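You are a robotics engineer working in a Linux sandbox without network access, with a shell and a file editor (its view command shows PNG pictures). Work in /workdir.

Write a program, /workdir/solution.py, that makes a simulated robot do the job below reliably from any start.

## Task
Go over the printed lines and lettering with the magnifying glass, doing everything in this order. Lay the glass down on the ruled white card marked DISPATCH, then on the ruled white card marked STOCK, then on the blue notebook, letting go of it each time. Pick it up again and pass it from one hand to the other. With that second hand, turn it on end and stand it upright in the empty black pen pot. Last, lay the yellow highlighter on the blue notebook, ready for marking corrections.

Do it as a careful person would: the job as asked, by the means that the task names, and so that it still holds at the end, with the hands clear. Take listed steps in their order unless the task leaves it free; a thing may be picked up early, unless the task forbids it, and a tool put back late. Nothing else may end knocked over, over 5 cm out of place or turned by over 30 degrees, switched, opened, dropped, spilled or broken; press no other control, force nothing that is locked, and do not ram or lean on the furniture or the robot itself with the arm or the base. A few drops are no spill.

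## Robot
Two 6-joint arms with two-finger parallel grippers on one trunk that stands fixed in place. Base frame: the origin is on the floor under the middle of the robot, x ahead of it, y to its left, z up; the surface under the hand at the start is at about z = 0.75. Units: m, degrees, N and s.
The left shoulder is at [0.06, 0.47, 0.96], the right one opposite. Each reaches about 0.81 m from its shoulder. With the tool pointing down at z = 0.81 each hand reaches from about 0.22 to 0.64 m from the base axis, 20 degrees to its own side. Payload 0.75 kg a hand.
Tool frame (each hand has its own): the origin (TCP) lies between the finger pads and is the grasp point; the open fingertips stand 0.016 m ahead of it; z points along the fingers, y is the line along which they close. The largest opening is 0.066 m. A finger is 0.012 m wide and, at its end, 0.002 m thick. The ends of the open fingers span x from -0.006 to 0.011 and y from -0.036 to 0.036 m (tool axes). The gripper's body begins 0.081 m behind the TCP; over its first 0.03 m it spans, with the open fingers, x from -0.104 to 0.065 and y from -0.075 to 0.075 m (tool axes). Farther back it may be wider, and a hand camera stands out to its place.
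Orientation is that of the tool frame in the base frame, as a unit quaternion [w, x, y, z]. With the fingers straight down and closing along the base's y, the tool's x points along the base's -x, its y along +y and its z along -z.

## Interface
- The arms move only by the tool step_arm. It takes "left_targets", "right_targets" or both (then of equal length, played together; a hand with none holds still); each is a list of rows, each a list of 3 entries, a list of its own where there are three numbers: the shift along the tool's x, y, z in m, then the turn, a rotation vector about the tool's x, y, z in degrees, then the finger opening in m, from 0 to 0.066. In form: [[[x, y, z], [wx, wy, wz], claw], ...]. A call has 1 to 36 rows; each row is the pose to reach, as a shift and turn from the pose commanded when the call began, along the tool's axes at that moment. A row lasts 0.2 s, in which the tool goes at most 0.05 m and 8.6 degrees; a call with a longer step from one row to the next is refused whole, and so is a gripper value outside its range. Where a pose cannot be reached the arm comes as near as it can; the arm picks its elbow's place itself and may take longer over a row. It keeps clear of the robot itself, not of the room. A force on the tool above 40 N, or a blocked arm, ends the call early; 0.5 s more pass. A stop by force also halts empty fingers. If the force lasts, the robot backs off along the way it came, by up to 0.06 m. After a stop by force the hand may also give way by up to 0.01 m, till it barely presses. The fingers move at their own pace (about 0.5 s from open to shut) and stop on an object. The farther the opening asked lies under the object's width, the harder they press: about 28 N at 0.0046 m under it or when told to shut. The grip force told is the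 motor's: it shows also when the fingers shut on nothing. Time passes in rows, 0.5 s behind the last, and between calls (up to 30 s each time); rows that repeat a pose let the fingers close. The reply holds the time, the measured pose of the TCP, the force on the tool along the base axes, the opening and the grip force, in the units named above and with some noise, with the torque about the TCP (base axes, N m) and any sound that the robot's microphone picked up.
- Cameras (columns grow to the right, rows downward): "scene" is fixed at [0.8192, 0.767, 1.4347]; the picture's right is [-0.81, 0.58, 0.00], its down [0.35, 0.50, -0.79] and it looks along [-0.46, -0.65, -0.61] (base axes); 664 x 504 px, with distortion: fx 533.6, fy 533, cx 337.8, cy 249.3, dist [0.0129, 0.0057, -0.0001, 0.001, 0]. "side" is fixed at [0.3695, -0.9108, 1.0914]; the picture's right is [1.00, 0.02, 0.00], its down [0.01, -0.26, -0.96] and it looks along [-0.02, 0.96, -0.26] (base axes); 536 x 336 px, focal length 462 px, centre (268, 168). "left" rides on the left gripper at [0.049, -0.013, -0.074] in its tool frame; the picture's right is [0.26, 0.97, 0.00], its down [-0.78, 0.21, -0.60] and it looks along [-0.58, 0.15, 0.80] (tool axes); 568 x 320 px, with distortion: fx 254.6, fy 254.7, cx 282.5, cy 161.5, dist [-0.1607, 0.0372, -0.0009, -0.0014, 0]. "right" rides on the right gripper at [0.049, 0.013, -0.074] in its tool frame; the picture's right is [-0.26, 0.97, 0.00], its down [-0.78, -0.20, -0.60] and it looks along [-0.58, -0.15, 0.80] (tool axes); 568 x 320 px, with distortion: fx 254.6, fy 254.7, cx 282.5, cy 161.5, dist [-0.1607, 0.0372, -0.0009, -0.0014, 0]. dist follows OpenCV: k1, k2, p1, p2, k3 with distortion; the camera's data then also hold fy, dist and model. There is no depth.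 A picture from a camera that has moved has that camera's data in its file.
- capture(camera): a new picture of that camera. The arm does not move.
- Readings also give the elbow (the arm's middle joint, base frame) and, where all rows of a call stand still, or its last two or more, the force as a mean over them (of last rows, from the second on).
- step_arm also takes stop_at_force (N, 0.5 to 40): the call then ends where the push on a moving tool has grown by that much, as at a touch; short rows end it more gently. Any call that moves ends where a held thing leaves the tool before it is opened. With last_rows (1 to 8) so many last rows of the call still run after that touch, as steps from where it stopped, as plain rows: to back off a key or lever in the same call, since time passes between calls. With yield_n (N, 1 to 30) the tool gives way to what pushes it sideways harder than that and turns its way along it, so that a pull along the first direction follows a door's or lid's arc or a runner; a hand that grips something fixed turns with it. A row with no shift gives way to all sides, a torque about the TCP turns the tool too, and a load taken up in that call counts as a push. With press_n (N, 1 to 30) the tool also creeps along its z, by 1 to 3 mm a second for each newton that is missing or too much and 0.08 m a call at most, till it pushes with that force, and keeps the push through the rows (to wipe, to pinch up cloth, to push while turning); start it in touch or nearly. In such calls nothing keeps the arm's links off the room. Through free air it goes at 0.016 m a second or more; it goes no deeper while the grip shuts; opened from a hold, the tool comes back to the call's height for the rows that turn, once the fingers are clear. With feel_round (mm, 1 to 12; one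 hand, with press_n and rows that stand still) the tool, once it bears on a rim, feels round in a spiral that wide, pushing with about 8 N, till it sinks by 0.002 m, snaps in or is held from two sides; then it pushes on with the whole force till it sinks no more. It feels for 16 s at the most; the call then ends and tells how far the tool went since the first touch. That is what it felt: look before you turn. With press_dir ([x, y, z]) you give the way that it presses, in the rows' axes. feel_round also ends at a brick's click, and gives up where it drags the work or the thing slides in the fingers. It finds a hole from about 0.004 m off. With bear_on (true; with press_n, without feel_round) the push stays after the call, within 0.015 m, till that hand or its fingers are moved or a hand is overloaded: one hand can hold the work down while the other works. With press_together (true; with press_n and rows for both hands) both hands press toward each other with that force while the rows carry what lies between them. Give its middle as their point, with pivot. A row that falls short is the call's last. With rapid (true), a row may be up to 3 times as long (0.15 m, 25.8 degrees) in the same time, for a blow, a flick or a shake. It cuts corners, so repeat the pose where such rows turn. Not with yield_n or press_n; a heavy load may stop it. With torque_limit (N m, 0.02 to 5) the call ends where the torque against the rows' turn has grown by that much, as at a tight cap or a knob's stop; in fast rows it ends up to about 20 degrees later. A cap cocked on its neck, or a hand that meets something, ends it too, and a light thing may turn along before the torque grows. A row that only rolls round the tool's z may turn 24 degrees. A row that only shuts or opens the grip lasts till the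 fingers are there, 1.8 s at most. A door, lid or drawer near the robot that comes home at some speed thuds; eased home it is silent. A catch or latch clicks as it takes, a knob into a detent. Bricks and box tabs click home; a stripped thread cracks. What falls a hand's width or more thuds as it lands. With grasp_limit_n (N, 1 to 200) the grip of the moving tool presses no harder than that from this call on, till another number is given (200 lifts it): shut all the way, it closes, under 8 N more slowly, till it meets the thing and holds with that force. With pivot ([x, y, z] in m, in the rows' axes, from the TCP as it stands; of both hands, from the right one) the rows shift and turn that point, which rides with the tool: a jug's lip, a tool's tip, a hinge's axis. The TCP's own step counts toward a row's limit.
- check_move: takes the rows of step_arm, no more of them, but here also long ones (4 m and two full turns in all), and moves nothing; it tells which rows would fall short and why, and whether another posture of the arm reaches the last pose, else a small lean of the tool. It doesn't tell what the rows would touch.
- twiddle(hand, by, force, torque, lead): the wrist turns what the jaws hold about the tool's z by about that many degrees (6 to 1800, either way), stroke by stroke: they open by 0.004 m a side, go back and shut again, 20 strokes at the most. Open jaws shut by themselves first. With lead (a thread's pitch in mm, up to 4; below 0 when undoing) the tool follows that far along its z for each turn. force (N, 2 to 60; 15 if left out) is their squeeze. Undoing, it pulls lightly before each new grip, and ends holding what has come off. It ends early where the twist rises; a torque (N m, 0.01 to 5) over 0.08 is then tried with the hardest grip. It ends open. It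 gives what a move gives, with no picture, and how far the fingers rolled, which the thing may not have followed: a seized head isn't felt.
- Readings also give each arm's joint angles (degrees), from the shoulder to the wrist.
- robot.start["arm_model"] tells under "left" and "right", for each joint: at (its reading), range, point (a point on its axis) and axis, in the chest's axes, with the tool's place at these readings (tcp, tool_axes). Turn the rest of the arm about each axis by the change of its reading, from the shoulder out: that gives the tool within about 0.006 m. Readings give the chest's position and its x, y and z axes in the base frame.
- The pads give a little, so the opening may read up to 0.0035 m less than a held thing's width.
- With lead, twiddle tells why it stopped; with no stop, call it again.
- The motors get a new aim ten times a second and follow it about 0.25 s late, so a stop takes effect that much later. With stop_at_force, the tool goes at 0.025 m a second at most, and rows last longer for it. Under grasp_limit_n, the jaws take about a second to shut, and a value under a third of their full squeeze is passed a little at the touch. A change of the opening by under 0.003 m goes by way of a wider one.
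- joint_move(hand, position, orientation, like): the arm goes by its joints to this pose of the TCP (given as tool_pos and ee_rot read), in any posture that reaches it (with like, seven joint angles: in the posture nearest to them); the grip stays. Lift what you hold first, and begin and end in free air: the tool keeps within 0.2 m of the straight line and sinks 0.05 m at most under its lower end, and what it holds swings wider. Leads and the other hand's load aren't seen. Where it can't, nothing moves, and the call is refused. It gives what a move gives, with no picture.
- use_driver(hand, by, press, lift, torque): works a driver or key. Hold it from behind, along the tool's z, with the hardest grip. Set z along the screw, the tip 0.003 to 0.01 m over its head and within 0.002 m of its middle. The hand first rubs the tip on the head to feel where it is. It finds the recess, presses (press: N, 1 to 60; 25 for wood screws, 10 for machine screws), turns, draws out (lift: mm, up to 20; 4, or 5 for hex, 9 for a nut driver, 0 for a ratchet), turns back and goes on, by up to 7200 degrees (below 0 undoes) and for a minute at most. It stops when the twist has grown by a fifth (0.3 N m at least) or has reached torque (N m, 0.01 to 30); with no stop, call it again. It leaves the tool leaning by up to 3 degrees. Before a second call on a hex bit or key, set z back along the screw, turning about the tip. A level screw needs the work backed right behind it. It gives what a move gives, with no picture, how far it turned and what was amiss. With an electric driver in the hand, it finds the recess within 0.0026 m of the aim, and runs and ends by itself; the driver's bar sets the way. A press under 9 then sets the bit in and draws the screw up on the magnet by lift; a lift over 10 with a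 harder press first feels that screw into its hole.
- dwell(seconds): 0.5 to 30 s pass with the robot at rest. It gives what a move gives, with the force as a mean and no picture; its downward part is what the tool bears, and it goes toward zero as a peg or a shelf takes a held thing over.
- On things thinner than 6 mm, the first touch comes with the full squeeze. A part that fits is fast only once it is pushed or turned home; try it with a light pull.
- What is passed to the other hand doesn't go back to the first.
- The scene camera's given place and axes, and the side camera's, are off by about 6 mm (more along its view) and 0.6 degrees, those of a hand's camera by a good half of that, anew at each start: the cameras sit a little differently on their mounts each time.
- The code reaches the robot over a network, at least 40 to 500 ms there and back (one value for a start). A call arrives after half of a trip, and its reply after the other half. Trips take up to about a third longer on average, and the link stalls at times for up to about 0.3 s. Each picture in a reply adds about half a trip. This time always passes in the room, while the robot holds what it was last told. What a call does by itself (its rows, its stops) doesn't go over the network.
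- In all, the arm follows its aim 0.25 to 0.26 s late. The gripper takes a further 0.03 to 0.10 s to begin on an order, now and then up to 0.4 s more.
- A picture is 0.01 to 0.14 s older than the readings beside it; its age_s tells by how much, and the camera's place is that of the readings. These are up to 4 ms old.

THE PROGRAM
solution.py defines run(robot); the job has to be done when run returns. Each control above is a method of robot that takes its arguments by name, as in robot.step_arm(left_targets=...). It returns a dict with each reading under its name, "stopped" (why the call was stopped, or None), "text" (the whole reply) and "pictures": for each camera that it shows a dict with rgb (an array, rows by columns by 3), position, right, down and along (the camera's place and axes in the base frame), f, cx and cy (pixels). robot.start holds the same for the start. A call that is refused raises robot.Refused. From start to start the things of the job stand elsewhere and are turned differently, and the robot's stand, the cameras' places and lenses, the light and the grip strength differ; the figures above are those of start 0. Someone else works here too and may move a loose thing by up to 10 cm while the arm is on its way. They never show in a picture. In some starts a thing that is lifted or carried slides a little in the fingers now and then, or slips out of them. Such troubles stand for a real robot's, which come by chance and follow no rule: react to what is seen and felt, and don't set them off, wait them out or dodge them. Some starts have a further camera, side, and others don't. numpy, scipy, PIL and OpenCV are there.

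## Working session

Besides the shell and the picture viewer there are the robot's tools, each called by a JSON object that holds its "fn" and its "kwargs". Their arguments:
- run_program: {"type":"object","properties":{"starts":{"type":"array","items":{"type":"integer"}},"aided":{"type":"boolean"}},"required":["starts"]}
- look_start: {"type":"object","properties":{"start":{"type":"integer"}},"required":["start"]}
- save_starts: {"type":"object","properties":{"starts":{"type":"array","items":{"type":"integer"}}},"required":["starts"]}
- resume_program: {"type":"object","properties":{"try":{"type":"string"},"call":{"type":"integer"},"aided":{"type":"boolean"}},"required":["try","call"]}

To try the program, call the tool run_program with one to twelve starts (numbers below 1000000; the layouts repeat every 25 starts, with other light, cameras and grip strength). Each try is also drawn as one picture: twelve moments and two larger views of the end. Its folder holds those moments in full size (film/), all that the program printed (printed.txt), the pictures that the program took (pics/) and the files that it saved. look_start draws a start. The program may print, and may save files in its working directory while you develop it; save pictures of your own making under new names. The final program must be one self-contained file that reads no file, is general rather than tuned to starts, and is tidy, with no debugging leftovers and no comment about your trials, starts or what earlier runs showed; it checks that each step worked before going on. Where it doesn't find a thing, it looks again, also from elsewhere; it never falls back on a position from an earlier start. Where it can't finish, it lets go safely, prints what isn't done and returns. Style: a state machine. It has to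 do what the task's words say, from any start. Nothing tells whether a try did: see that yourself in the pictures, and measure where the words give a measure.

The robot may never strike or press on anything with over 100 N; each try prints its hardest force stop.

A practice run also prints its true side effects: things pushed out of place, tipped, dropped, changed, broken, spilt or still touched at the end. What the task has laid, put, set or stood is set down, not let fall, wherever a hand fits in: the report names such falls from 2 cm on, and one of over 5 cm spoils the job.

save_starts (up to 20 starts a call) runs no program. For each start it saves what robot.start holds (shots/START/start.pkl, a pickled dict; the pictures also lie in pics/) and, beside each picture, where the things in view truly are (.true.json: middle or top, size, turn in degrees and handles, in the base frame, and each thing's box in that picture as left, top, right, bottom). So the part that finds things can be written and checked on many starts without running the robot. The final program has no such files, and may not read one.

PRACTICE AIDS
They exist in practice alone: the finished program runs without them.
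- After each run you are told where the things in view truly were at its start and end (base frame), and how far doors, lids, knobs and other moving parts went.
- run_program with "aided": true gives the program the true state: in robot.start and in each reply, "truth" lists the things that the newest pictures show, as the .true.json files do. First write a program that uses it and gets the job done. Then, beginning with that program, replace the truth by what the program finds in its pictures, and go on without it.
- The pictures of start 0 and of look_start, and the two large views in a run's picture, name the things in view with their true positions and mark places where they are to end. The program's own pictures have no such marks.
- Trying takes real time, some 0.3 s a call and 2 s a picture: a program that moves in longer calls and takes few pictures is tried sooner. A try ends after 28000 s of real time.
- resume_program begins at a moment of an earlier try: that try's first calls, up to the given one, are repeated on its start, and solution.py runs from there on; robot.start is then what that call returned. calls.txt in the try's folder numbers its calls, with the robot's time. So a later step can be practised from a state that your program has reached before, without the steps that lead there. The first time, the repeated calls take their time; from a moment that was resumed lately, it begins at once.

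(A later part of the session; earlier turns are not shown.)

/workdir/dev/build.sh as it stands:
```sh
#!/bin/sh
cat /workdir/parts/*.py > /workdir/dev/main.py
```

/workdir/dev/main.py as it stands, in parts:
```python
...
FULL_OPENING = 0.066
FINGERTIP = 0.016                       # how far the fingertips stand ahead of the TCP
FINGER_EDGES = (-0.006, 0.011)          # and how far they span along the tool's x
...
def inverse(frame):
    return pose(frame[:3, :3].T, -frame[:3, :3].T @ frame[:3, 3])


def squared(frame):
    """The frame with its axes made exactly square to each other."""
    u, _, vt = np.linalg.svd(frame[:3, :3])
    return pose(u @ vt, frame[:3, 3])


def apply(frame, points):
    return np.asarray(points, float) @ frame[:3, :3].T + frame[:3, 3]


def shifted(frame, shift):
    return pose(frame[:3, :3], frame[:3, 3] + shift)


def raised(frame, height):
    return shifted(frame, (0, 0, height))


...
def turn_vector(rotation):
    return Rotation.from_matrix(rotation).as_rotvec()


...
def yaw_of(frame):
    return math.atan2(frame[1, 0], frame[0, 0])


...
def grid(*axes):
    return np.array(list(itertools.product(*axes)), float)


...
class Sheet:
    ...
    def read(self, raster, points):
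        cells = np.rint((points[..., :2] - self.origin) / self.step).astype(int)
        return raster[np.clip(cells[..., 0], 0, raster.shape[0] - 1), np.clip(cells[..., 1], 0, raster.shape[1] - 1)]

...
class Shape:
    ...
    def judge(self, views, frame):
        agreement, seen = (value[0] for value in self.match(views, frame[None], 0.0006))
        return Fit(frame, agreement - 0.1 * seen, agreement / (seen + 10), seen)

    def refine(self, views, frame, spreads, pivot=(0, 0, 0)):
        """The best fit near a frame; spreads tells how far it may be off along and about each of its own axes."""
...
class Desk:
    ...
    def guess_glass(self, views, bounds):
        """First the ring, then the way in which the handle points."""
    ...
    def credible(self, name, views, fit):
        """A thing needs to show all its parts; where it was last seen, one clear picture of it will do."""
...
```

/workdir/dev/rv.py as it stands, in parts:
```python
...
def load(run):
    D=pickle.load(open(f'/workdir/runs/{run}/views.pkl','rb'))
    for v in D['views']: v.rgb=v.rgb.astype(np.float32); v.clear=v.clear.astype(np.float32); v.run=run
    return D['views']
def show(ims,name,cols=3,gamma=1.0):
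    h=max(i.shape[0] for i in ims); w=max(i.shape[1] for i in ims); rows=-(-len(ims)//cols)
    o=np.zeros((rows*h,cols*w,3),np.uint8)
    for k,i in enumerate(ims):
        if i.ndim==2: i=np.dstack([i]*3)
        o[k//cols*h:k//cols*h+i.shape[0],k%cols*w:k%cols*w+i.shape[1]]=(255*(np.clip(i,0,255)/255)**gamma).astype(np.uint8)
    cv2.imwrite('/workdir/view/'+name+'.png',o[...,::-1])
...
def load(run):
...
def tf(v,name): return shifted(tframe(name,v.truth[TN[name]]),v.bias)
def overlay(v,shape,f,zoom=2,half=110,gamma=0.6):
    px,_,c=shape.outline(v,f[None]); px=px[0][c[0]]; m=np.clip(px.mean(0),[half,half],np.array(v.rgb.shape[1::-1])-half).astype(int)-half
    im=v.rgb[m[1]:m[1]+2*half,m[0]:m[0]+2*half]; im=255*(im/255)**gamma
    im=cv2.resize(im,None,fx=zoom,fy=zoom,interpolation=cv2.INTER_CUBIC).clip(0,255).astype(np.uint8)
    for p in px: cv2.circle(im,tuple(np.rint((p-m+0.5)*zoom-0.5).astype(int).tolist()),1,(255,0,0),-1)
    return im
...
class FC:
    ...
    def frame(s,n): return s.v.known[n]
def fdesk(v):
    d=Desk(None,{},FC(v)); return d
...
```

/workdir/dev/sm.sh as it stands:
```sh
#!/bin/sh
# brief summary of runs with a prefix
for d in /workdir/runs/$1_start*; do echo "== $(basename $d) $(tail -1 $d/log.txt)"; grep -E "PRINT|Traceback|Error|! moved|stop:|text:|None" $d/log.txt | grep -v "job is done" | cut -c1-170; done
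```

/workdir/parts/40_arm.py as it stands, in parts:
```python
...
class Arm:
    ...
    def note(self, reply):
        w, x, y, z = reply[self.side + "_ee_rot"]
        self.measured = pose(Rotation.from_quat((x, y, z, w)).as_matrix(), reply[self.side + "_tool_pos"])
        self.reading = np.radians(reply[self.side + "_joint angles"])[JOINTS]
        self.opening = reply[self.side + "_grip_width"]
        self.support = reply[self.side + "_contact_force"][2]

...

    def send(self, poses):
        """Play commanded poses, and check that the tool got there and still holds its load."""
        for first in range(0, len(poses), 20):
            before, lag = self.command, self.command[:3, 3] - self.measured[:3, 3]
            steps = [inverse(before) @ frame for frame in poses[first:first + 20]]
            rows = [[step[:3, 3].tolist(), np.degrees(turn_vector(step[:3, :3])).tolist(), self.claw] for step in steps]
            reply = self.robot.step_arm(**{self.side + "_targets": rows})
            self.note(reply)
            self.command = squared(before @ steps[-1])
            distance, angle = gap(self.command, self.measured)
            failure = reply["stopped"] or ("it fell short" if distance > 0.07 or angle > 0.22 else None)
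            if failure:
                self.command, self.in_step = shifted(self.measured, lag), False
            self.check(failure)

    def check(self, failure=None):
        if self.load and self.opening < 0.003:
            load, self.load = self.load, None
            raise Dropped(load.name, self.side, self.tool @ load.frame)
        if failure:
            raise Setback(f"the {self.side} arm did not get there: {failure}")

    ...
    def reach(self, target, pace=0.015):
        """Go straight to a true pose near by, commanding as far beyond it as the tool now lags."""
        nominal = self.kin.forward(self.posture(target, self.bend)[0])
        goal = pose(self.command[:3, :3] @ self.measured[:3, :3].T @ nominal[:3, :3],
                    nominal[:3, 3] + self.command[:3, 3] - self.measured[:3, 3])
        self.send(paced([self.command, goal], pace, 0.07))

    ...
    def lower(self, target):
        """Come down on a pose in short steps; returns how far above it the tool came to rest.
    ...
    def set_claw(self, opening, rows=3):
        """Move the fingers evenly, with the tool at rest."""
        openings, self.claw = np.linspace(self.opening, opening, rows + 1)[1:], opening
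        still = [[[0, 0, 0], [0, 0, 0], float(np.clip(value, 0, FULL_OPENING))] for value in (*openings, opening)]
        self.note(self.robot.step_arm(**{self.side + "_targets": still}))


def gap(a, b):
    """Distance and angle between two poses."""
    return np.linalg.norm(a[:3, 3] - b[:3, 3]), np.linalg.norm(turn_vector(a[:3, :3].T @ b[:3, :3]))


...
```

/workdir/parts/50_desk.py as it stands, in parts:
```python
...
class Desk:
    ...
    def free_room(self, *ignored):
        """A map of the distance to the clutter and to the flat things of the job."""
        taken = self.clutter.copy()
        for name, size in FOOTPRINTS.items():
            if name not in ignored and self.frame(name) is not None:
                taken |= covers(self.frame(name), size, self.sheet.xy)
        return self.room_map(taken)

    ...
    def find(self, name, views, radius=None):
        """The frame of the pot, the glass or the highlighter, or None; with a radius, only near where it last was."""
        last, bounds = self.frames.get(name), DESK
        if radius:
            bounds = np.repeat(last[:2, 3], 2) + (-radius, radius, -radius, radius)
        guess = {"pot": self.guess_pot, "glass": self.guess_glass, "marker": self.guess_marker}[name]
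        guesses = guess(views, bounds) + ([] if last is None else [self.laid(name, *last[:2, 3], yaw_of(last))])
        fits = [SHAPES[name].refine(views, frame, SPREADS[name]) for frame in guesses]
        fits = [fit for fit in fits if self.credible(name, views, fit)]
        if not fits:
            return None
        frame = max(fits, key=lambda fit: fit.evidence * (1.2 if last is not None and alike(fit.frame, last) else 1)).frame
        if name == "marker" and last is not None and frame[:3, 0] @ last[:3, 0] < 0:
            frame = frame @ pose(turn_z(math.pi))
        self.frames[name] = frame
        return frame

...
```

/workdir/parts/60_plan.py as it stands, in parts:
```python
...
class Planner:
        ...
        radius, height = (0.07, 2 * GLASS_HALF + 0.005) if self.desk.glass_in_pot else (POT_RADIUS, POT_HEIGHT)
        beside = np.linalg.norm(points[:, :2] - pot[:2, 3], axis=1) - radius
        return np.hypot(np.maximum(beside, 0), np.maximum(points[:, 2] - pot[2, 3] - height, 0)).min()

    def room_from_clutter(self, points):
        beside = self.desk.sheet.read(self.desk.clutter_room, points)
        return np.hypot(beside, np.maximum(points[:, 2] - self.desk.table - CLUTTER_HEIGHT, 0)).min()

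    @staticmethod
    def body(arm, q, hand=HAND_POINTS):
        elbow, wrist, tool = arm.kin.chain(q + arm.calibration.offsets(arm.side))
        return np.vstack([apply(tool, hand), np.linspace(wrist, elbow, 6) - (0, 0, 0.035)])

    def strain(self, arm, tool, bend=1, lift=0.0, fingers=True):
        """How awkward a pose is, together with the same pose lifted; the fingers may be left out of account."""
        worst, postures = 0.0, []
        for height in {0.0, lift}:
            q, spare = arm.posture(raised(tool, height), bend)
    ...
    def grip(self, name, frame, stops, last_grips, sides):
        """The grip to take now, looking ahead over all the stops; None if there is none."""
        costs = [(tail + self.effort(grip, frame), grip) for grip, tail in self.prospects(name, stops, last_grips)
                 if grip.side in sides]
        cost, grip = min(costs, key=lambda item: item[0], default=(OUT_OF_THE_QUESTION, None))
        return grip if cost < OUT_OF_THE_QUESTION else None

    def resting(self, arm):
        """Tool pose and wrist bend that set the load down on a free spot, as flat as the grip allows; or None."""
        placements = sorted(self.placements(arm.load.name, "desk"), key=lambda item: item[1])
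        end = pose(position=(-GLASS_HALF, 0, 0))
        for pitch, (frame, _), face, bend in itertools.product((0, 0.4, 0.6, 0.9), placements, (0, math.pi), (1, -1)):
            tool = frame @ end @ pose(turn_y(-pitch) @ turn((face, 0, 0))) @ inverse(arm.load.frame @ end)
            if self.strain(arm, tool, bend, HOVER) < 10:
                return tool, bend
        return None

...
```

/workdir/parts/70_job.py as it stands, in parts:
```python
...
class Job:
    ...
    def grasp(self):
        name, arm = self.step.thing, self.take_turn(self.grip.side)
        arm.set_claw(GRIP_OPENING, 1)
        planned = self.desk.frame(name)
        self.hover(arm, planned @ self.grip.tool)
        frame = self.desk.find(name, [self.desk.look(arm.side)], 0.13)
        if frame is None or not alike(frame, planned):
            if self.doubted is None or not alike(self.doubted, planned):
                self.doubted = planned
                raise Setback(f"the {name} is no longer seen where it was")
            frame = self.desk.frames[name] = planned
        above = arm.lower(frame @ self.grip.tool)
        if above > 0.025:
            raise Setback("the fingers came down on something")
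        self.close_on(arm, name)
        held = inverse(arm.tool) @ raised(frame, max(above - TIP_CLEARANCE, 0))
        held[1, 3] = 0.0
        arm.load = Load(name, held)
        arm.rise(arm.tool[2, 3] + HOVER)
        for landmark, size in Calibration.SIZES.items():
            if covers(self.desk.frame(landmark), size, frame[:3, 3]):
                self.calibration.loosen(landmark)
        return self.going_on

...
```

```bash
cd /workdir; cat dev/rv.py; cat dev/t14.py
```

```text
from wrap import *
import glob,os
np.set_printoptions(suppress=True,linewidth=200,precision=2)
def load(run):
    D=pickle.load(open(f'/workdir/runs/{run}/views.pkl','rb'))
    for v in D['views']: v.rgb=v.rgb.astype(np.float32); v.clear=v.clear.astype(np.float32); v.run=run
    return D['views']
def show(ims,name,cols=3,gamma=1.0):
    h=max(i.shape[0] for i in ims); w=max(i.shape[1] for i in ims); rows=-(-len(ims)//cols)
    o=np.zeros((rows*h,cols*w,3),np.uint8)
    for k,i in enumerate(ims):
        if i.ndim==2: i=np.dstack([i]*3)
        o[k//cols*h:k//cols*h+i.shape[0],k%cols*w:k%cols*w+i.shape[1]]=(255*(np.clip(i,0,255)/255)**gamma).astype(np.uint8)
    cv2.imwrite('/workdir/view/'+name+'.png',o[...,::-1])
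def tag(im,t):
    im=np.ascontiguousarray(im).astype(np.uint8); cv2.putText(im,str(t),(4,14),0,0.5,(255,255,0),1); return im
class FA:
    def __init__(s,kin): s.kin=kin
def load(run):
    D=pickle.load(open(f'/workdir/runs/{run}/views.pkl','rb')); cal=Calibration(); cal.mean=D['mean']
    V=D['views']
    for v in V:
        v.__dict__.pop('grain',None); v.rgb=v.rgb.astype(np.float32); v.clear=v.clear.astype(np.float32); v.run=run; v.grains={}; v.table=cal.table
        if v.camera!='scene': v.arm=FA(Kinematics(D['start'],v.camera))
        if v.state=='survey': cal.place(v)
    last=[v for v in V if v.state=='survey'][-1]
    b=np.mean([ferr(n,last.known[n],last.truth[TN[n]])[:3] for n in('dispatch','stock') if last.known[n] is not None],0)/1000
    for v in V: v.bias=b
    return V
def tf(v,name): return shifted(tframe(name,v.truth[TN[name]]),v.bias)
def overlay(v,shape,f,zoom=2,half=110,gamma=0.6):
    px,_,c=shape.outline(v,f[None]); px=px[0][c[0]]; m=np.clip(px.mean(0),[half,half],np.array(v.rgb.shape[1::-1])-half).astype(int)-half
    im=v.rgb[m[1]:m[1]+2*half,m[0]:m[0]+2*half]; im=255*(im/255)**gamma
    im=cv2.resize(im,None,fx=zoom,fy=zoom,interpolation=cv2.INTER_CUBIC).clip(0,255).astype(np.uint8)
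    for p in px: cv2.circle(im,tuple(np.rint((p-m+0.5)*zoom-0.5).astype(int).tolist()),1,(255,0,0),-1)
    return im
def runs(*pre): return sorted(os.path.basename(os.path.dirname(p)) for q in pre for p in glob.glob(f'/workdir/runs/{q}*/views.pkl'))
class FC:
    def __init__(s,v): s.v=v; s.table=v.table; s.known={n for n in Calibration.SIZES if v.known[n] is not None}
    def frame(s,n): return s.v.known[n]
def fdesk(v):
    d=Desk(None,{},FC(v)); return d
def free(vs):
    for v in vs: v.grains={}
from rv import *
import sys
for run in runs(*sys.argv[1:]):
    V=load(run); out=[]
    for i,v in enumerate(V):
        if v.state in('grasp','locate','check_laid') and v.camera!='scene':
            n='marker' if v.done==4 else 'glass'
            d=fdesk(v); d.frames={k:v.known[k] for k in('glass','pot','marker') if v.known[k] is not None}
            f=d.find(n,[v],0.13 if v.state=='grasp' else None); t=tf(v,n)
            if f is None: out.append(f'{i}{n[0]} None')
            else:
                e=(inverse(t)@f)[:3,3]*1000; out.append(f'{i}{n[0]}{v.state[0]} {e[0]:.0f},{e[1]:.0f},{e[2]:.0f},{np.degrees(wrapped(yaw_of(f)-yaw_of(t),np.pi)):.0f}')
            v.grains={}
    print(run,' | '.join(out),flush=True)
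```

```bash
cd /workdir/dev; cat > t16.py <<'E'
from rv import *
V=load('017_start17'); v=V[22]
d=fdesk(v); d.frames={k:v.known[k] for k in('glass','pot','marker') if v.known[k] is not None}
t=tf(v,'glass'); print(t[:3,3], v.known['glass'][:3,3])
last=d.frames['glass']; b=np.repeat(last[:2,3],2)+(-.13,.13,-.13,.13)
ims=[255*(v.rgb/255)**0.6]
for g in d.guess_glass([v],b)+[last,t]:
    f=SHAPES['glass'].refine([v],g,SPREADS['glass']); print(f.frame[:3,3],np.degrees(yaw_of(f.frame)),f[1:],[p.judge([v],f.frame)[1:] for p in PARTS['glass']],d.credible('glass',[v],f))
    ims.append(overlay(v,SHAPES['glass'],f.frame,2,140))
show(ims,'a')
E
python t16.py
```

```text
[0.33 0.23 0.76] [0.33 0.23 0.76]
[0.26 0.28 0.76] -73.3310279402667 (np.float64(42.65684051513672), np.float64(0.3814651386157886), np.float64(138.0)) [(np.float64(34.39941253662109), np.float64(0.4150887975152933), np.float64(96.0)), (np.float64(8.257426071166993), np.float64(0.23956588598398063), np.float64(42.0))] True
[0.25 0.2  0.76] 161.13373913498762 (np.float64(19.653346252441406), np.float64(0.2260361233273068), np.float64(138.0)) [(np.float64(9.931242370605467), np.float64(0.184257003496278), np.float64(96.0)), (np.float64(9.722101020812989), np.float64(0.2677327119387113), np.float64(42.0))] False
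[0.28 0.28 0.76] -76.23060916396098 (np.float64(21.415734100341794), np.float64(0.2409081617414591), np.float64(134.88681030273438)) [(np.float64(17.798243331909177), np.float64(0.26326917442699344), np.float64(92.88680267333984)), (np.float64(3.6174943923950194), np.float64(0.15033643062298113), np.float64(42.0))] False
[0.33 0.23 0.76] 176.06244195606087 (np.float64(33.46233596801758), np.float64(0.38540065024532605), np.float64(103.74303436279297)) [(np.float64(31.054068756103515), np.float64(0.38412201521987854), np.float64(95.77873992919922)), (np.float64(2.408264923095703), np.float64(0.17839244692088047), np.float64(7.964293479919434))] True
[0.33 0.23 0.76] 175.9096609770492 (np.float64(33.36752014160156), np.float64(0.3845247426956026), np.float64(103.75994873046875)) [(np.float64(30.95863800048828), np.float64(0.38317423463589173), np.float64(95.7957763671875)), (np.float64(2.4088823318481447), np.float64(0.17842737349186774), np.float64(7.964165687561035))] True
```

View /workdir/view/a.png

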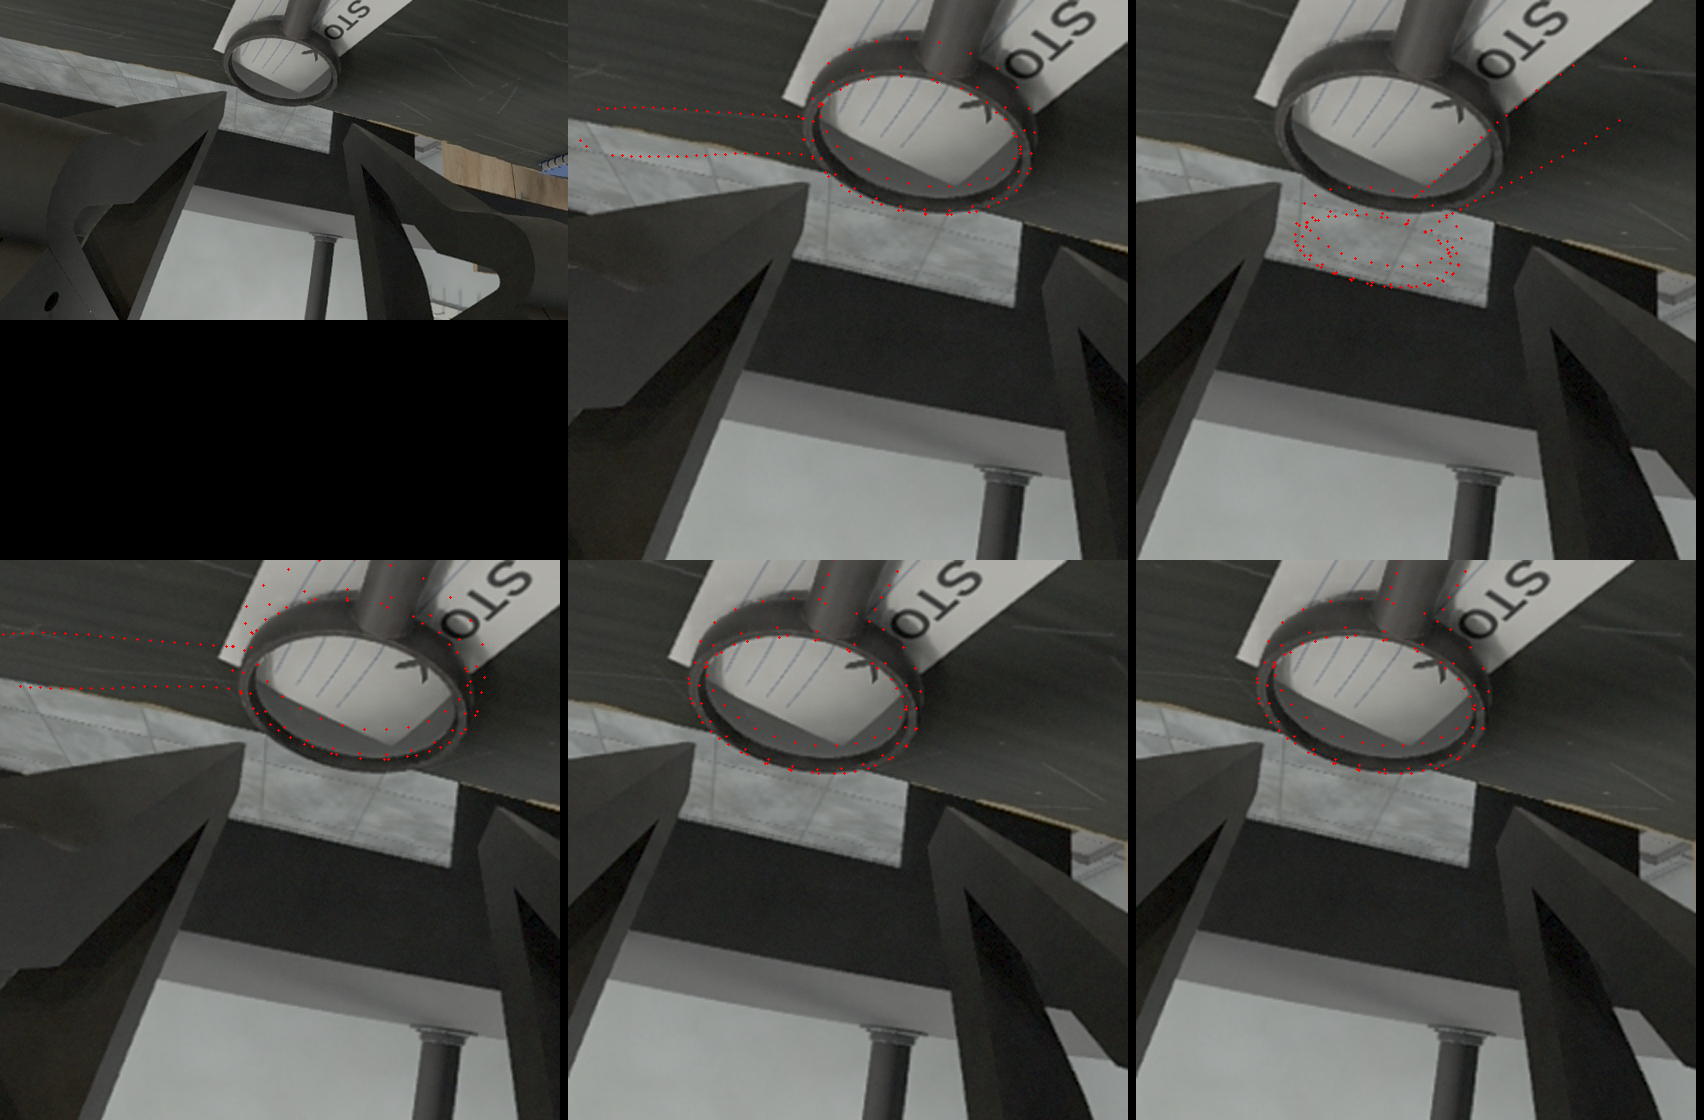

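```bash
cd /workdir; python - <<'E'
import re
def sub(f,a,b):
    s=open(f).read(); assert s.count(a)==1,(f,a,s.count(a)); open(f,'w').write(s.replace(a,b))
sub('parts/50_desk.py','(1.2 if last is not None','(1.5 if last is not None')
sub('parts/40_arm.py','''    def send(self, poses):
        """Play commanded poses, and check that the tool got there and still holds its load."""
        for first in range(0, len(poses), 20):
            before, lag = self.command, self.command[:3, 3] - self.measured[:3, 3]
            steps = [inverse(before) @ frame for frame in poses[first:first + 20]]
            rows = [[step[:3, 3].tolist(), np.degrees(turn_vector(step[:3, :3])).tolist(), self.claw] for step in steps]
            reply = self.robot.step_arm(**{self.side + "_targets": rows})
            self.note(reply)
            self.command = squared(before @ steps[-1])
            distance, angle = gap(self.command, self.measured)
            failure = reply["stopped"] or ("it fell short" if distance > 0.07 or angle > 0.22 else None)
            if failure:
                self.command, self.in_step = shifted(self.measured, lag), False
            self.check(failure)
''','''    def play(self, poses, openings):
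        """One call of commanded poses; returns why the tool did not get there, or None."""
        lag = self.command[:3, 3] - self.measured[:3, 3]
        steps = [inverse(self.command) @ frame for frame in poses]
        rows = [[step[:3, 3].tolist(), np.degrees(turn_vector(step[:3, :3])).tolist(), float(opening)]
                for step, opening in zip(steps, np.clip(openings, 0, FULL_OPENING))]
        reply = self.robot.step_arm(**{self.side + "_targets": rows})
        self.note(reply)
        self.command = squared(poses[-1])
        distance, angle = gap(self.command, self.measured)
        failure = reply["stopped"] or ("it fell short" if distance > 0.07 or angle > 0.22 else None)
        if failure:
            self.command, self.in_step = shifted(self.measured, lag), False
        return failure

    def send(self, poses):
        """Play a path, and check that the tool got there and still holds its load."""
        for first in range(0, len(poses), 20):
            self.check(self.play(poses[first:first + 20], [self.claw] * 20))
''')
sub('parts/40_arm.py','''        openings, self.claw = np.linspace(self.opening, opening, rows + 1)[1:], opening
        still = [[[0, 0, 0], [0, 0, 0], float(np.clip(value, 0, FULL_OPENING))] for value in (*openings, opening)]
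        self.note(self.robot.step_arm(**{self.side + "_targets": still}))
''','''        self.claw = opening
        if self.play([self.command] * (rows + 1), [*np.linspace(self.opening, opening, rows + 1)[1:], opening]):
            self.play([self.command] * 3, [opening] * 3)
''')
sub('parts/60_plan.py','''    def resting(self, arm):''','''    def free_side(self, name, tool):
        """The way along the closing line that takes an open finger off the notebook or the clutter, or zero."""
        free = self.desk.free_room(name, "dispatch", "stock")
        tips = [apply(tool, grid(FINGER_EDGES, side * np.array((0.03, 0.04)), (FINGERTIP,))) for side in (1, -1)]
        one, other = (min(self.desk.sheet.read(free, points).mean(), 0.015) for points in tips)
        return np.sign(one - other) * tool[:3, 1]

    def resting(self, arm):''')
sub('parts/70_job.py','''    @staticmethod
    def close_on(arm, name):''','''    def come_astride(self, arm, name, tool):
        """Lower the open fingers round a thing; returns how far above their aim they are.

        A finger that lands on a neighbour slides off it, and edges the thing away to make room for itself.
        """
        aside = 0.012 * self.planner.free_side(name, tool)
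        above = arm.lower(tool)
        for _ in range(3):
            if aside.any() and 0.006 < above < 0.025:
                tool = shifted(tool, aside)
                arm.reach(raised(tool, above + 0.001), 0.004)
                above = arm.lower(tool)
        return above

    @staticmethod
    def close_on(arm, name):''')
sub('parts/70_job.py','above = arm.lower(frame @ self.grip.tool)','above = self.come_astride(arm, name, frame @ self.grip.tool)')
E
sh dev/build.sh; grep -n "the commanded pose" runs/01[2-7]*/texts.txt | sed 's/.*\(stopped[^|]*\).*/\1/' | sed 's/[0-9]\+/N/g' | sort | uniq -c; awk '$1>=219 && $1<=224' runs/017_start19/trace.txt | cut -c1-200;  awk '$1>=70 && $1<=77' runs/017_start16/trace.txt | cut -c1-200
```

```text
      2 stopped in row N (left hand): the force on the tool passed its limit at N N (the readings are from after the stop); the commanded pose is now the measured one
      3 stopped in row N (left hand): the held thing left the tool; the commanded pose is now the measured one
      7 stopped in row N (right hand): the held thing left the tool; the commanded pose is now the measured one
219 right 1 cmd [ 321.9 -189.8  764.9] lag [ -7.7  -8.  -13. ] [-2.1  1.4  0. ] q [ 47.1  26.9 111.1  -0.5  40.6  57.6] qc [ 0.2  1.6  0.7 -0.6  0.2  0.7] w 0.0497
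223 right 4 cmd [ 322.4 -189.8  824.5] lag [-1.9 -2.5 -4.2] [-1.2  0.4 -0. ] q [ 47.   19.7 110.5  -0.2  49.6  57.3] qc [ 0.3  0.7 -0.1 -0.8  0.6  0.8] w 0.0499
224 right 5 cmd [ 331.3 -175.5  952.9] lag [-2.1  1.2 -3.9] [-1.2  0.5 -0.4] q [36.9 12.7 96.1 21.4 76.2 60.5] qc [ 0.5  0.6 -0.2 -0.6  0.3  1.4] w 0.0499
70 left 2 cmd [600.6 160.6 776.7] lag [ 3.6 -3.9  9.1] [-0.6 -0.8 -0.1] q [  34.6   52.3   69.2  -27.7   35.2 -125.6] qc [ 0.1 -0.5 -0.7  0.2  0.2 -0.1] w 0.0498
72 left 5 cmd [600.6 159.8 846.5] lag [ 7.5 -7.  36. ] [-2.  -2.8 -0. ] q [  34.6   47.8   68.1  -23.2   42.3 -131.5] qc [ 0.1 -2.9 -0.8  0.2  0.3 -0. ] w 0.0
74 left 4 cmd [567.9 161.9 873.1] lag [ 2.5 -4.2 22.4] [-0.6 -0.8 -0. ] q [  36.4   40.3   73.8  -22.8   45.4 -130.9] qc [ 0.2 -1.5 -1.6  0.8  2.1 -0.9] w 0.0496
77 left 3 cmd [602.4 162.7 946.8] lag [ 0.3 -2.2 11.3] [-0.8 -1.   0.1] q [  32.7   45.5   45.8  -11.2   69.7 -144.8] qc [ 0.1 -0.9 -0.2  0.1 -0.1  0.3] w 0.0496
```

{"fn": "run_program", "kwargs": {"starts": [19,21,22,23,24], "aided": true}}

```text
start 19: the program ran to its end; ended at 505 s after 280 calls; force stops 0; side effects: none; picture: runs/018_start19/film.png
truly, at the start (base frame, m): magnifying glass middle [0.32, 0.153, 0.759], turned -3.0 degrees; dispatch card middle [0.507, 0.225, 0.75], turned -172.0 degrees; index card middle [0.277, 0.356, 0.75], turned -86.0 degrees; notebook middle [0.369, -0.095, 0.756], turned -100.0 degrees; pen pot middle [0.555, 0.457, 0.799], turned -61.0 degrees; highlighter middle [0.337, -0.278, 0.758], turned 168.0 degrees; letter scale tare button middle [0.529, -0.02, 0.769], slid to -0.0 (shut 0.0, open 0.002); letter scale middle [0.615, 0.035, 0.759], turned -90.0 degrees
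truly, at the end (base frame, m): magnifying glass middle [0.534, 0.468, 0.841], turned 136.0 degrees; dispatch card middle [0.5, 0.229, 0.75], turned -176.0 degrees; index card middle [0.278, 0.356, 0.75], turned -87.0 degrees; notebook middle [0.369, -0.095, 0.756], turned -100.0 degrees; pen pot middle [0.555, 0.457, 0.799], turned -62.0 degrees; highlighter middle [0.366, -0.095, 0.771], turned 166.0 degrees
truly, parts that move: letter scale tare button slides from 0 (shut) to 2 (open) mm: -0 at the start, -0 to -0 on the way, -0 at the end; second socket switch turns from -7 (shut) to 7 (open) degrees: 7 at the start, 7 to 7 on the way, 7 at the end; socket switch turns from -7 (shut) to 7 (open) degrees: -7 at the start, -7 to -7 on the way, -7 at the end
Setback: the glass slipped out of the left hand
Setback: the glass slipped out of the left hand
Setback: the glass slipped out of the left hand
Setback: the glass slipped out of the left hand
The job is done.

start 21: the program ran to its end; ended at 438 s after 228 calls; force stops 0; side effects: none; picture: runs/018_start21/film.png
truly, at the start (base frame, m): magnifying glass middle [0.343, 0.093, 0.759], turned -2.0 degrees; dispatch card middle [0.403, 0.25, 0.75], turned 85.0 degrees; index card middle [0.261, 0.203, 0.75], turned -93.0 degrees; notebook middle [0.314, -0.147, 0.756], turned 81.0 degrees; pen pot middle [0.571, 0.305, 0.799], turned -162.0 degrees; highlighter middle [0.402, -0.316, 0.758], turned -51.0 degrees; letter scale tare button middle [0.529, -0.07, 0.769], slid to -0.0 (shut 0.0, open 0.002); letter scale middle [0.615, -0.015, 0.759], turned -90.0 degrees
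truly, at the end (base frame, m): magnifying glass middle [0.551, 0.32, 0.842], turned 144.0 degrees; dispatch card middle [0.409, 0.248, 0.75], turned 85.0 degrees; index card middle [0.26, 0.204, 0.75], turned -92.0 degrees; notebook middle [0.314, -0.146, 0.756], turned 81.0 degrees; pen pot middle [0.57, 0.306, 0.799], turned -162.0 degrees; highlighter middle [0.315, -0.151, 0.771], turned -61.0 degrees
truly, parts that move: letter scale tare button slides from 0 (shut) to 2 (open) mm: -0 at the start, -0 to -0 on the way, -0 at the end
Setback: the glass slipped out of the left hand
The job is done.

start 22: the program ran to its end; ended at 404 s after 210 calls; force stops 0; side effects: none; picture: runs/018_start22/film.png
truly, at the start (base frame, m): magnifying glass middle [0.401, 0.053, 0.759], turned 147.0 degrees; dispatch card middle [0.623, 0.247, 0.75], turned 1.0 degrees; index card middle [0.439, 0.298, 0.75], turned -58.0 degrees; notebook middle [0.386, -0.153, 0.756], turned -83.0 degrees; pen pot middle [0.6, 0.377, 0.799], turned -179.0 degrees; highlighter middle [0.352, -0.301, 0.758], turned 25.0 degrees; letter scale tare button middle [0.579, -0.12, 0.769], slid to -0.0 (shut 0.0, open 0.002); letter scale middle [0.665, -0.065, 0.759], turned -90.0 degrees
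truly, at the end (base frame, m): magnifying glass middle [0.616, 0.359, 0.841], turned -46.0 degrees; dispatch card middle [0.623, 0.247, 0.75], turned 2.0 degrees; index card middle [0.439, 0.298, 0.75], turned -58.0 degrees; notebook middle [0.386, -0.153, 0.756], turned -83.0 degrees; pen pot middle [0.601, 0.376, 0.799], turned -179.0 degrees; highlighter middle [0.383, -0.157, 0.771], turned 16.0 degrees
truly, parts that move: letter scale tare button slides from 0 (shut) to 2 (open) mm: -0 at the start, -0 to -0 on the way, -0 at the end
The job is done.

start 23: the program ran to its end; ended at 441 s after 211 calls; force stops 0; side effects: none; picture: runs/018_start23/film.png
truly, at the start (base frame, m): magnifying glass middle [0.352, 0.135, 0.759], turned -165.0 degrees; dispatch card middle [0.588, 0.282, 0.75], turned -74.0 degrees; index card middle [0.332, 0.363, 0.75], turned 124.0 degrees; notebook middle [0.398, -0.085, 0.756], turned 65.0 degrees; pen pot middle [0.598, 0.462, 0.799], turned 136.0 degrees; highlighter middle [0.368, -0.275, 0.758], turned 170.0 degrees; letter scale tare button middle [0.579, -0.02, 0.769], slid to -0.0 (shut 0.0, open 0.002)
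truly, at the end (base frame, m): magnifying glass middle [0.601, 0.458, 0.849], turned -123.0 degrees; dispatch card middle [0.588, 0.282, 0.75], turned -73.0 degrees; index card middle [0.332, 0.363, 0.75], turned 124.0 degrees; notebook middle [0.398, -0.085, 0.756], turned 65.0 degrees; pen pot middle [0.598, 0.462, 0.799], turned 136.0 degrees; highlighter middle [0.403, -0.085, 0.771], turned 150.0 degrees
truly, parts that move: letter scale tare button slides from 0 (shut) to 2 (open) mm: -0 at the start, -0 to -0 on the way, -0 at the end
The job is done.

start 24: the program ran to its end; ended at 406 s after 212 calls; force stops 0; side effects: none; picture: runs/018_start24/film.png
truly, at the start (base frame, m): magnifying glass middle [0.351, 0.06, 0.759], turned 172.0 degrees; dispatch card middle [0.491, 0.264, 0.75], turned -126.0 degrees; index card middle [0.284, 0.244, 0.75], turned -72.0 degrees; notebook middle [0.39, -0.17, 0.756], turned -90.0 degrees; pen pot middle [0.652, 0.267, 0.799], turned 143.0 degrees; highlighter middle [0.29, -0.293, 0.758], turned 23.0 degrees; letter scale tare button middle [0.529, -0.12, 0.769], slid to -0.0 (shut 0.0, open 0.002)
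truly, at the end (base frame, m): magnifying glass middle [0.665, 0.25, 0.842], turned -53.0 degrees; dispatch card middle [0.491, 0.264, 0.75], turned -126.0 degrees; index card middle [0.284, 0.244, 0.75], turned -72.0 degrees; notebook middle [0.39, -0.17, 0.756], turned -90.0 degrees; pen pot middle [0.651, 0.268, 0.799], turned 143.0 degrees; highlighter middle [0.389, -0.173, 0.771], turned 0.0 degrees
truly, parts that move: letter scale tare button slides from 0 (shut) to 2 (open) mm: -0 at the start, -0 to -0 on the way, -0 at the end
The job is done.
```

```bash
cd /workdir; sh dev/sm.sh 018 | grep -v "find pot None\|find marker None"; awk '/choose_grip/{p=1} /present/{p=0} p' runs/018_start19/log.txt | grep -v "look \|find pot\|^recover\|^locate\|^choose" | cut -c1-200 | head -70;  awk '/done=4/{p=1} p' runs/018_start19/log.txt | cut -c1-230 | head -40
```

```text
== 018_start19 end call 280 t 505.0 cpu 147
   ! moved dispatch card [0.507, 0.225, 0.75] -172.0 -> [0.507, 0.221, 0.75] -172.0
   stop: 68 stopped in row 5 (left hand): the held thing left the tool; the commanded pose is now the measured one
PRINT Setback: the glass slipped out of the left hand
   stop: 85 stopped in row 5 (left hand): the held thing left the tool; the commanded pose is now the measured one
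PRINT Setback: the glass slipped out of the left hand
   stop: 102 stopped in row 5 (left hand): the held thing left the tool; the commanded pose is now the measured one
PRINT Setback: the glass slipped out of the left hand
   ! moved dispatch card [0.507, 0.221, 0.75] -172.0 -> [0.503, 0.224, 0.75] -172.0
PRINT Setback: the glass slipped out of the left hand
   ! moved dispatch card [0.504, 0.224, 0.75] -173.0 -> [0.5, 0.229, 0.75] -176.0
== 018_start21 end call 228 t 437.5 cpu 120
PRINT Setback: the glass slipped out of the left hand
   ! moved dispatch card [0.403, 0.25, 0.75] 85.0 -> [0.408, 0.248, 0.75] 85.0
== 018_start22 end call 210 t 403.6 cpu 115
   text: 171 w 1 (row 1: the arm can't take that pose from this posture; short by 0.0 m and 3.0 degrees) right_tool_pos: [0.3343, 0.1091, 0.9724] right_ee_rot: [0.272, -0
== 018_start23 end call 211 t 440.4 cpu 117
== 018_start24 end call 212 t 405.2 cpu 113
   grip left [   0.    0. -100.] 1 ['dispatch', 'stock', 'notebook']
grasp done=0 call=31 t=94 cpu=66
   find glass [323.  148.7 758.5] err [ 3.  -4.3 -0.5 -0.3] 
   lower left 51.8/4 35.7/5 20.6/5 4.6/6 -0.8/4 err [-1.3  2.2 -0.8] 0.4 q [ 51  31 105  -2  47  48]
   claw left 0.0501 -> 0.017
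carry done=0 call=42 t=114 cpu=68
lay done=0 call=45 t=116 cpu=72
   lower left 55.2/4 36.4/1 24.0/5 5.1/3 1.3/4 0.7/6 err [0.9 0.2 0.7] 0.2 q [31 46 77 -3 60 46]
   claw left 0.0169 -> 0.0232
check_laid done=0 call=55 t=133 cpu=72
   ! moved dispatch card [0.507, 0.225, 0.75] -172.0 -> [0.507, 0.221, 0.75] -172.0
   find glass [505.6 215.3 757.1] err [ 3.6 -6.7 -1.9 -0.3] 
   grip left [ 40.7   0.  -91.4] 1 ['stock', 'notebook']
grasp done=1 call=57 t=135 cpu=75
   find glass [504.  215.1 757.2] err [ 2.  -6.9 -1.8 -0.1] 
   lower left 69.1/4 52.1/2 36.3/4 21.1/4 6.0/5 0.2/5 err [0.2 0.8 0.2] 0.3 q [ 38  38  94 -34  40  76]
   claw left 0.0499 -> 0.017
   stop: 68 stopped in row 5 (left hand): the held thing left the tool; the commanded pose is now the measured one
PRINT Setback: the glass slipped out of the left hand
   find glass [494.2 220.5 757.6] err [ 4.2 -5.5 -1.4 -0.1] 
   grip left [ 40.7   0.  -91.4] 1 ['stock', 'notebook']
grasp done=1 call=74 t=165 cpu=80
   find glass [491.6 219.8 757.5] err [ 1.6 -6.2 -1.5 -0.3] 
   lower left 68.9/5 53.8/3 40.6/5 23.1/4 7.3/5 -0.0/4 err [ 0.4  0.7 -0. ] 0.4 q [ 39  36  98 -36  38  79]
   claw left 0.0501 -> 0.0172
   stop: 85 stopped in row 5 (left hand): the held thing left the tool; the commanded pose is now the measured one
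PRINT Setback: the glass slipped out of the left hand
   find glass [487.3 225.7 757. ] err [ 5.3 -6.3 -2.  -1. ] 
   grip left [ 40.7   0.  -91.4] 1 ['stock', 'notebook']
grasp done=1 call=91 t=194 cpu=85
   find glass [484.8 225.1 756.5] err [ 2.8 -6.9 -2.5 -1.3] 
   lower left 68.9/3 52.7/1 36.8/4 24.6/5 7.9/4 -1.2/6 err [-0.5  1.1 -1.2] 0.2 q [ 39  35 100 -37  37  80]
   claw left 0.05 -> 0.0169
   stop: 102 stopped in row 5 (left hand): the held thing left the tool; the commanded pose is now the measured one
PRINT Setback: the glass slipped out of the left hand
   ! moved dispatch card [0.507, 0.221, 0.75] -172.0 -> [0.503, 0.224, 0.75] -172.0
   find glass [478.2 235.  756.9] err [ 5.2 -6.  -2.1 -0.4] 
   grip left [ 20.8   0.  -97.8] 1 ['stock', 'notebook']
grasp done=1 call=108 t=224 cpu=91
   find glass [475.7 234.7 756.3] err [ 2.7 -6.3 -2.7 -0.5] 
   lower left 65.7/1 53.5/2 38.7/5 24.9/5 7.6/5 -1.4/5 err [-1.2  1.3 -1.4] 0.6 q [ 34  36  97 -15  44  55]
   claw left 0.05 -> 0.0169
PRINT Setback: the glass slipped out of the left hand
   find glass [463.5 240.3 757.7] err [ 5.5 -4.7 -1.3 -0.5] 
   grip left [ 20.8   0.  -97.8] 1 ['stock', 'notebook']
grasp done=1 call=124 t=251 cpu=96
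   find glass [461.5 239.5 756.3] err [ 3.5 -5.5 -2.7 -0.7] 
   lower left 70.8/6 55.5/5 39.2/6 24.4/5 8.5/5 1.4/5 -1.4/5 err [-0.5  0.6 -1.4] 0.2 q [ 34  34 101 -16  41  56]
   claw left 0.0499 -> 0.0168
carry done=1 call=137 t=273 cpu=98
   ! moved dispatch card [0.504, 0.224, 0.75] -173.0 -> [0.5, 0.229, 0.75] -176.0
lay done=1 call=141 t=280 cpu=102
   lower left 64.1/5 48.0/5 33.1/5 16.4/5 4.0/5 -0.1/10 err [ 0.4  0.6 -0.1] 0.3 q [  15   15  140   21   33 -126]
   claw left 0.0168 -> 0.0236
check_laid done=1 call=150 t=296 cpu=103
   find glass [288.8 359.4 758.9] err [ 7.8 -2.6 -0.1 -1.3] 
   grip left [ 40.7   0.  -91.4] 1 ['notebook']
grasp done=2 call=152 t=298 cpu=106
   find glass [289.9 361.6 756.7] err [ 8.9 -0.4 -2.3 -0.9] 
   lower left 59.1/6 42.7/5 27.3/6 10.2/6 4.7/6 0.8/6 err [4.4 0.1 0.8] 1.1 q [   6   18  136   33   43 -144]
   claw left 0.0501 -> 0.0178
carry done=2 call=164 t=320 cpu=109
lay done=2 call=168 t=326 cpu=113
   lower left 53.7/3 37.1/4 22.4/4 5.0/4 2.4/4 0.1/4 err [ 1.1 -0.3  0.1] 0.4 q [63 55 56 -5 47  4]
   claw left 0.0175 -> 0.0238
check_laid done=2 call=178 t=343 cpu=113
   find glass [ 372.  -102.9  771.1] err [ 2.  -0.9 -0.9 -1. ] 
   grip right [   0.    0. -100.] 1 []
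grasp done=3 call=180 t=344 cpu=115
   find glass [ 371.  -105.5  770.3] err [ 1.  -3.5 -1.7 -0.8] 
locate done=4 call=250 t=453 cpu=133
   look 51 right 
   find marker [ 334.6 -281.3  757.1] err [-2.4 -3.3 -0.9 -0.5] 
choose_grip done=4 call=252 t=459 cpu=135
   grip right [  -0.    0. -100.] -1 ['notebook']
grasp done=4 call=252 t=459 cpu=135
   look 52 right 
   find marker [ 341.  -283.5  755.9] err [ 4.  -5.5 -2.1 -0.5] 
   lower right 71.0/6 53.7/6 38.8/6 23.0/6 5.9/6 0.6/16 err [0.2 1.2 0.6] 0.7 q [ 34  22 124   0  32  46]
   claw right 0.05 -> 0.0147
carry done=4 call=264 t=478 cpu=137
   look 53 right 
   look 54 scene dns
   find pot [564.8 451.7 747.9] err [ 9.8 -5.3 -2.1  0. ] 
lay done=4 call=267 t=481 cpu=142
   lower right 57.1/5 42.4/6 26.5/5 7.5/4 -0.1/5 err [ 0.7  0.5 -0.1] 0.1 q [51 40 86 -1 53 66]
   claw right 0.0147 -> 0.021
check_laid done=4 call=276 t=499 cpu=142
   look 55 right n
   find marker [368.8 -99.3 769.9] err [ 2.8 -4.3 -1.1 -1.2] 
finish done=5 call=278 t=500 cpu=145
   look 56 scene dns
   find marker [364.3 -95.2 768.9] err [-1.7 -0.2 -2.1 -0.4] 
PRINT The job is done.
end call 280 t 505.0 cpu 147
```

```bash
cd /workdir; cat > dev/slips.py <<'E'
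import glob,re,sys
rows=[]
for d in sorted(sum([glob.glob(f'/workdir/runs/{p}*_start*') for p in sys.argv[1:]],[])):
    try: L=open(d+'/log.txt').read().split('\n')
    except: continue
    grip=None
    for i,l in enumerate(L):
        if l.startswith('   grip '): grip=l.split('[')[1].split(']')[0].split(), l.split(']')[1].split()[0], l.split()[1]
        if l.startswith('grasp'):
            blk=[]
            for m in L[i+1:]:
                if m and not m.startswith(' ') and not m.startswith('PRINT'): break
                blk.append(m)
            t=' '.join(blk); c=re.search(r'claw \w+ [\d.]+ -> ([\d.]+)',t); e=re.findall(r'lower .*?err \[([^\]]*)\]',t); f=re.search(r'find (\w+) .*?err \[([^\]]*)\]',t)
            if c and e and f:
                nxt=' '.join(L[i+len(blk)+1:i+len(blk)+8])
                slip='SLIP' if 'slipped' in t else 'later' if 'slipped' in nxt.split('check_laid')[0].split('take')[0] else ''
                rows.append((d.split('/')[-1],f.group(1),grip[2],float(grip[0][0]),grip[1],float(c.group(1)),float(e[-1].split()[2]),float(f.group(2).split()[2]),float(f.group(2).split()[0]),slip))
import collections
C=collections.defaultdict(lambda:[0,0])
for r in rows:
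    if r[5]>0.005:
        k=(r[1],round(r[3]),r[4]); C[k][0]+=1; C[k][1]+=bool(r[-1])
        if r[-1]: print(r)
for k in sorted(C): print(k,C[k])
E
python dev/slips.py 012 015 016 017 018
```

```text
('012_start1', 'glass', 'left', 20.8, '1', 0.017, -1.4, 1.7, 0.8, 'SLIP')
('012_start1', 'glass', 'left', 20.8, '1', 0.0165, -2.2, 1.3, 0.3, 'SLIP')
('017_start16', 'glass', 'left', -50.0, '1', 0.0166, -0.4, -0.1, 3.1, 'SLIP')
('018_start19', 'glass', 'left', 40.7, '1', 0.017, 0.2, -1.8, 2.0, 'SLIP')
('018_start19', 'glass', 'left', 40.7, '1', 0.0172, -0.0, -1.5, 1.6, 'SLIP')
('018_start19', 'glass', 'left', 40.7, '1', 0.0169, -1.2, -2.5, 2.8, 'SLIP')
('018_start19', 'glass', 'left', 20.8, '1', 0.0169, -1.4, -2.7, 2.7, 'SLIP')
('018_start21', 'glass', 'left', 0.0, '1', 0.0168, -1.1, -1.8, 0.2, 'SLIP')
('glass', -50, '1') [8, 1]
('glass', -26, '1') [5, 0]
('glass', 0, '1') [48, 1]
('glass', 21, '1') [23, 3]
('glass', 41, '1') [27, 3]
('glass', 59, '1') [12, 0]
('marker', -50, '1') [1, 0]
('marker', -26, '1') [3, 0]
('marker', 0, '-1') [3, 0]
('marker', 0, '1') [14, 0]
('marker', 26, '-1') [3, 0]
('marker', 41, '1') [1, 0]
```

```bash
cd /workdir; for n in 41 42 66 67 68 84 85 101 102 117 118 119 120 135 136 137; do grep "^$n " runs/018_start19/texts.txt | grep -o "^[0-9]* \|time: [^|]*\|left_tool_pos[^|]*\|left_contact[^|]*\|left_grip[^|]*\|left_torque[^|]*\|[Ss]ound[^|]*" | tr '\n' ' '; echo; done; sed -n 66,70p runs/018_start19/calls.txt | cut -c1-400; ls runs/018_start19/film
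```

```text
41  time: 112.8  left_tool_pos: [0.311, 0.164, 0.8212]  left_contact_force: [0.3, 0.6, -10.2]  left_torque: [-0.14, -0.2, -0.03]  left_grip_width: 0.017  left_gripper_force: 27.9  
42  time: 113.8  left_tool_pos: [0.3119, 0.163, 0.8378]  left_contact_force: [-0.5, 0.7, -9.7]  left_torque: [-0.28, -0.1, 0.0]  left_grip_width: 0.017  left_gripper_force: 28.2  
66  time: 151.5  left_tool_pos: [0.4938, 0.2208, 0.7743]  left_contact_force: [2.4, -1.4, 5.0]  left_torque: [0.2, 0.22, 0.17]  left_grip_width: 0.0499  left_gripper_force: 0.0  
67  time: 153.8  left_tool_pos: [0.4932, 0.2198, 0.7737]  left_contact_force: [-0.9, 0.3, 5.3]  left_torque: [0.2, 0.15, 0.06]  left_grip_width: 0.017  left_gripper_force: 31.0  
68  time: 156.4  left_tool_pos: [0.4851, 0.226, 0.8237]  left_contact_force: [-4.4, 4.2, 0.2]  left_torque: [-0.25, -0.21, -0.12]  left_grip_width: 0.0  left_gripper_force: 23.8  
84  time: 183.6  left_tool_pos: [0.4809, 0.2261, 0.7722]  left_contact_force: [-6.9, 5.7, 4.1]  left_torque: [-0.16, -0.2, -0.12]  left_grip_width: 0.0172  left_gripper_force: 30.9  
85  time: 185.9  left_tool_pos: [0.4759, 0.2311, 0.8265]  left_contact_force: [-4.8, 5.0, 0.6]  left_torque: [-0.22, -0.18, -0.09]  left_grip_width: 0.0001  left_gripper_force: 24.1  
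101  time: 212.7  left_tool_pos: [0.4746, 0.2314, 0.7727]  left_contact_force: [-1.7, 0.9, 3.8]  left_torque: [0.07, -0.05, 0.01]  left_grip_width: 0.0169  left_gripper_force: 30.9  
102  time: 215.1  left_tool_pos: [0.4706, 0.2349, 0.8266]  left_contact_force: [-4.3, 3.6, -0.2]  left_torque: [-0.26, -0.09, -0.14]  left_grip_width: 0.0  left_gripper_force: 22.3  
117  time: 239.2  left_tool_pos: [0.4641, 0.242, 0.7702]  left_contact_force: [-5.6, 4.5, 4.6]  left_torque: [0.26, 0.2, 0.0]  left_grip_width: 0.05  left_gripper_force: 0.1  
118  time: 241.8  left_tool_pos: [0.4647, 0.2411, 0.7691]  left_contact_force: [-2.2, 2.5, 2.9]  left_torque: [-0.17, -0.04, 0.02]  left_grip_width: 0.0169  left_gripper_force: 31.1  
119  time: 243.9  left_tool_pos: [0.459, 0.2451, 0.8239]  left_contact_force: [-1.3, -0.9, -8.1]  left_torque: [-0.15, -0.21, -0.03]  left_grip_width: 0.0  left_gripper_force: 22.6  
120  time: 245.4  left_tool_pos: [0.4596, 0.2453, 0.8245]  left_contact_force: [0.0, -0.1, -8.0]  left_torque: [-0.11, -0.32, -0.07]  left_grip_width: 0.0499  left_gripper_force: 0.0  
135  time: 270.5  left_tool_pos: [0.4504, 0.247, 0.7693]  left_contact_force: [2.0, -1.5, 6.0]  left_torque: [0.11, 0.33, 0.14]  left_grip_width: 0.0168  left_gripper_force: 27.7  
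136  time: 272.1  left_tool_pos: [0.4434, 0.2518, 0.8198]  left_contact_force: [-0.6, -0.2, -9.4]  left_torque: [-0.11, -0.16, -0.09]  left_grip_width: 0.0168  left_gripper_force: 27.7  
137  time: 273.2  left_tool_pos: [0.4449, 0.2511, 0.8387]  left_contact_force: [0.1, -0.4, -9.1]  left_torque: [-0.14, -0.24, -0.09]  left_grip_width: 0.0168  left_gripper_force: 27.4  
66 151.5 s step_arm
67 153.8 s step_arm
68 156.4 s step_arm
69 158.7 s step_arm
70 160.3 s step_arm
00_0s.png
01_24s.png
02_50s.png
03_105s.png
04_133s.png
05_169s.png
06_213s.png
07_271s.png
08_328s.png
09_400s.png
10_453s.png
11_505s.png
```

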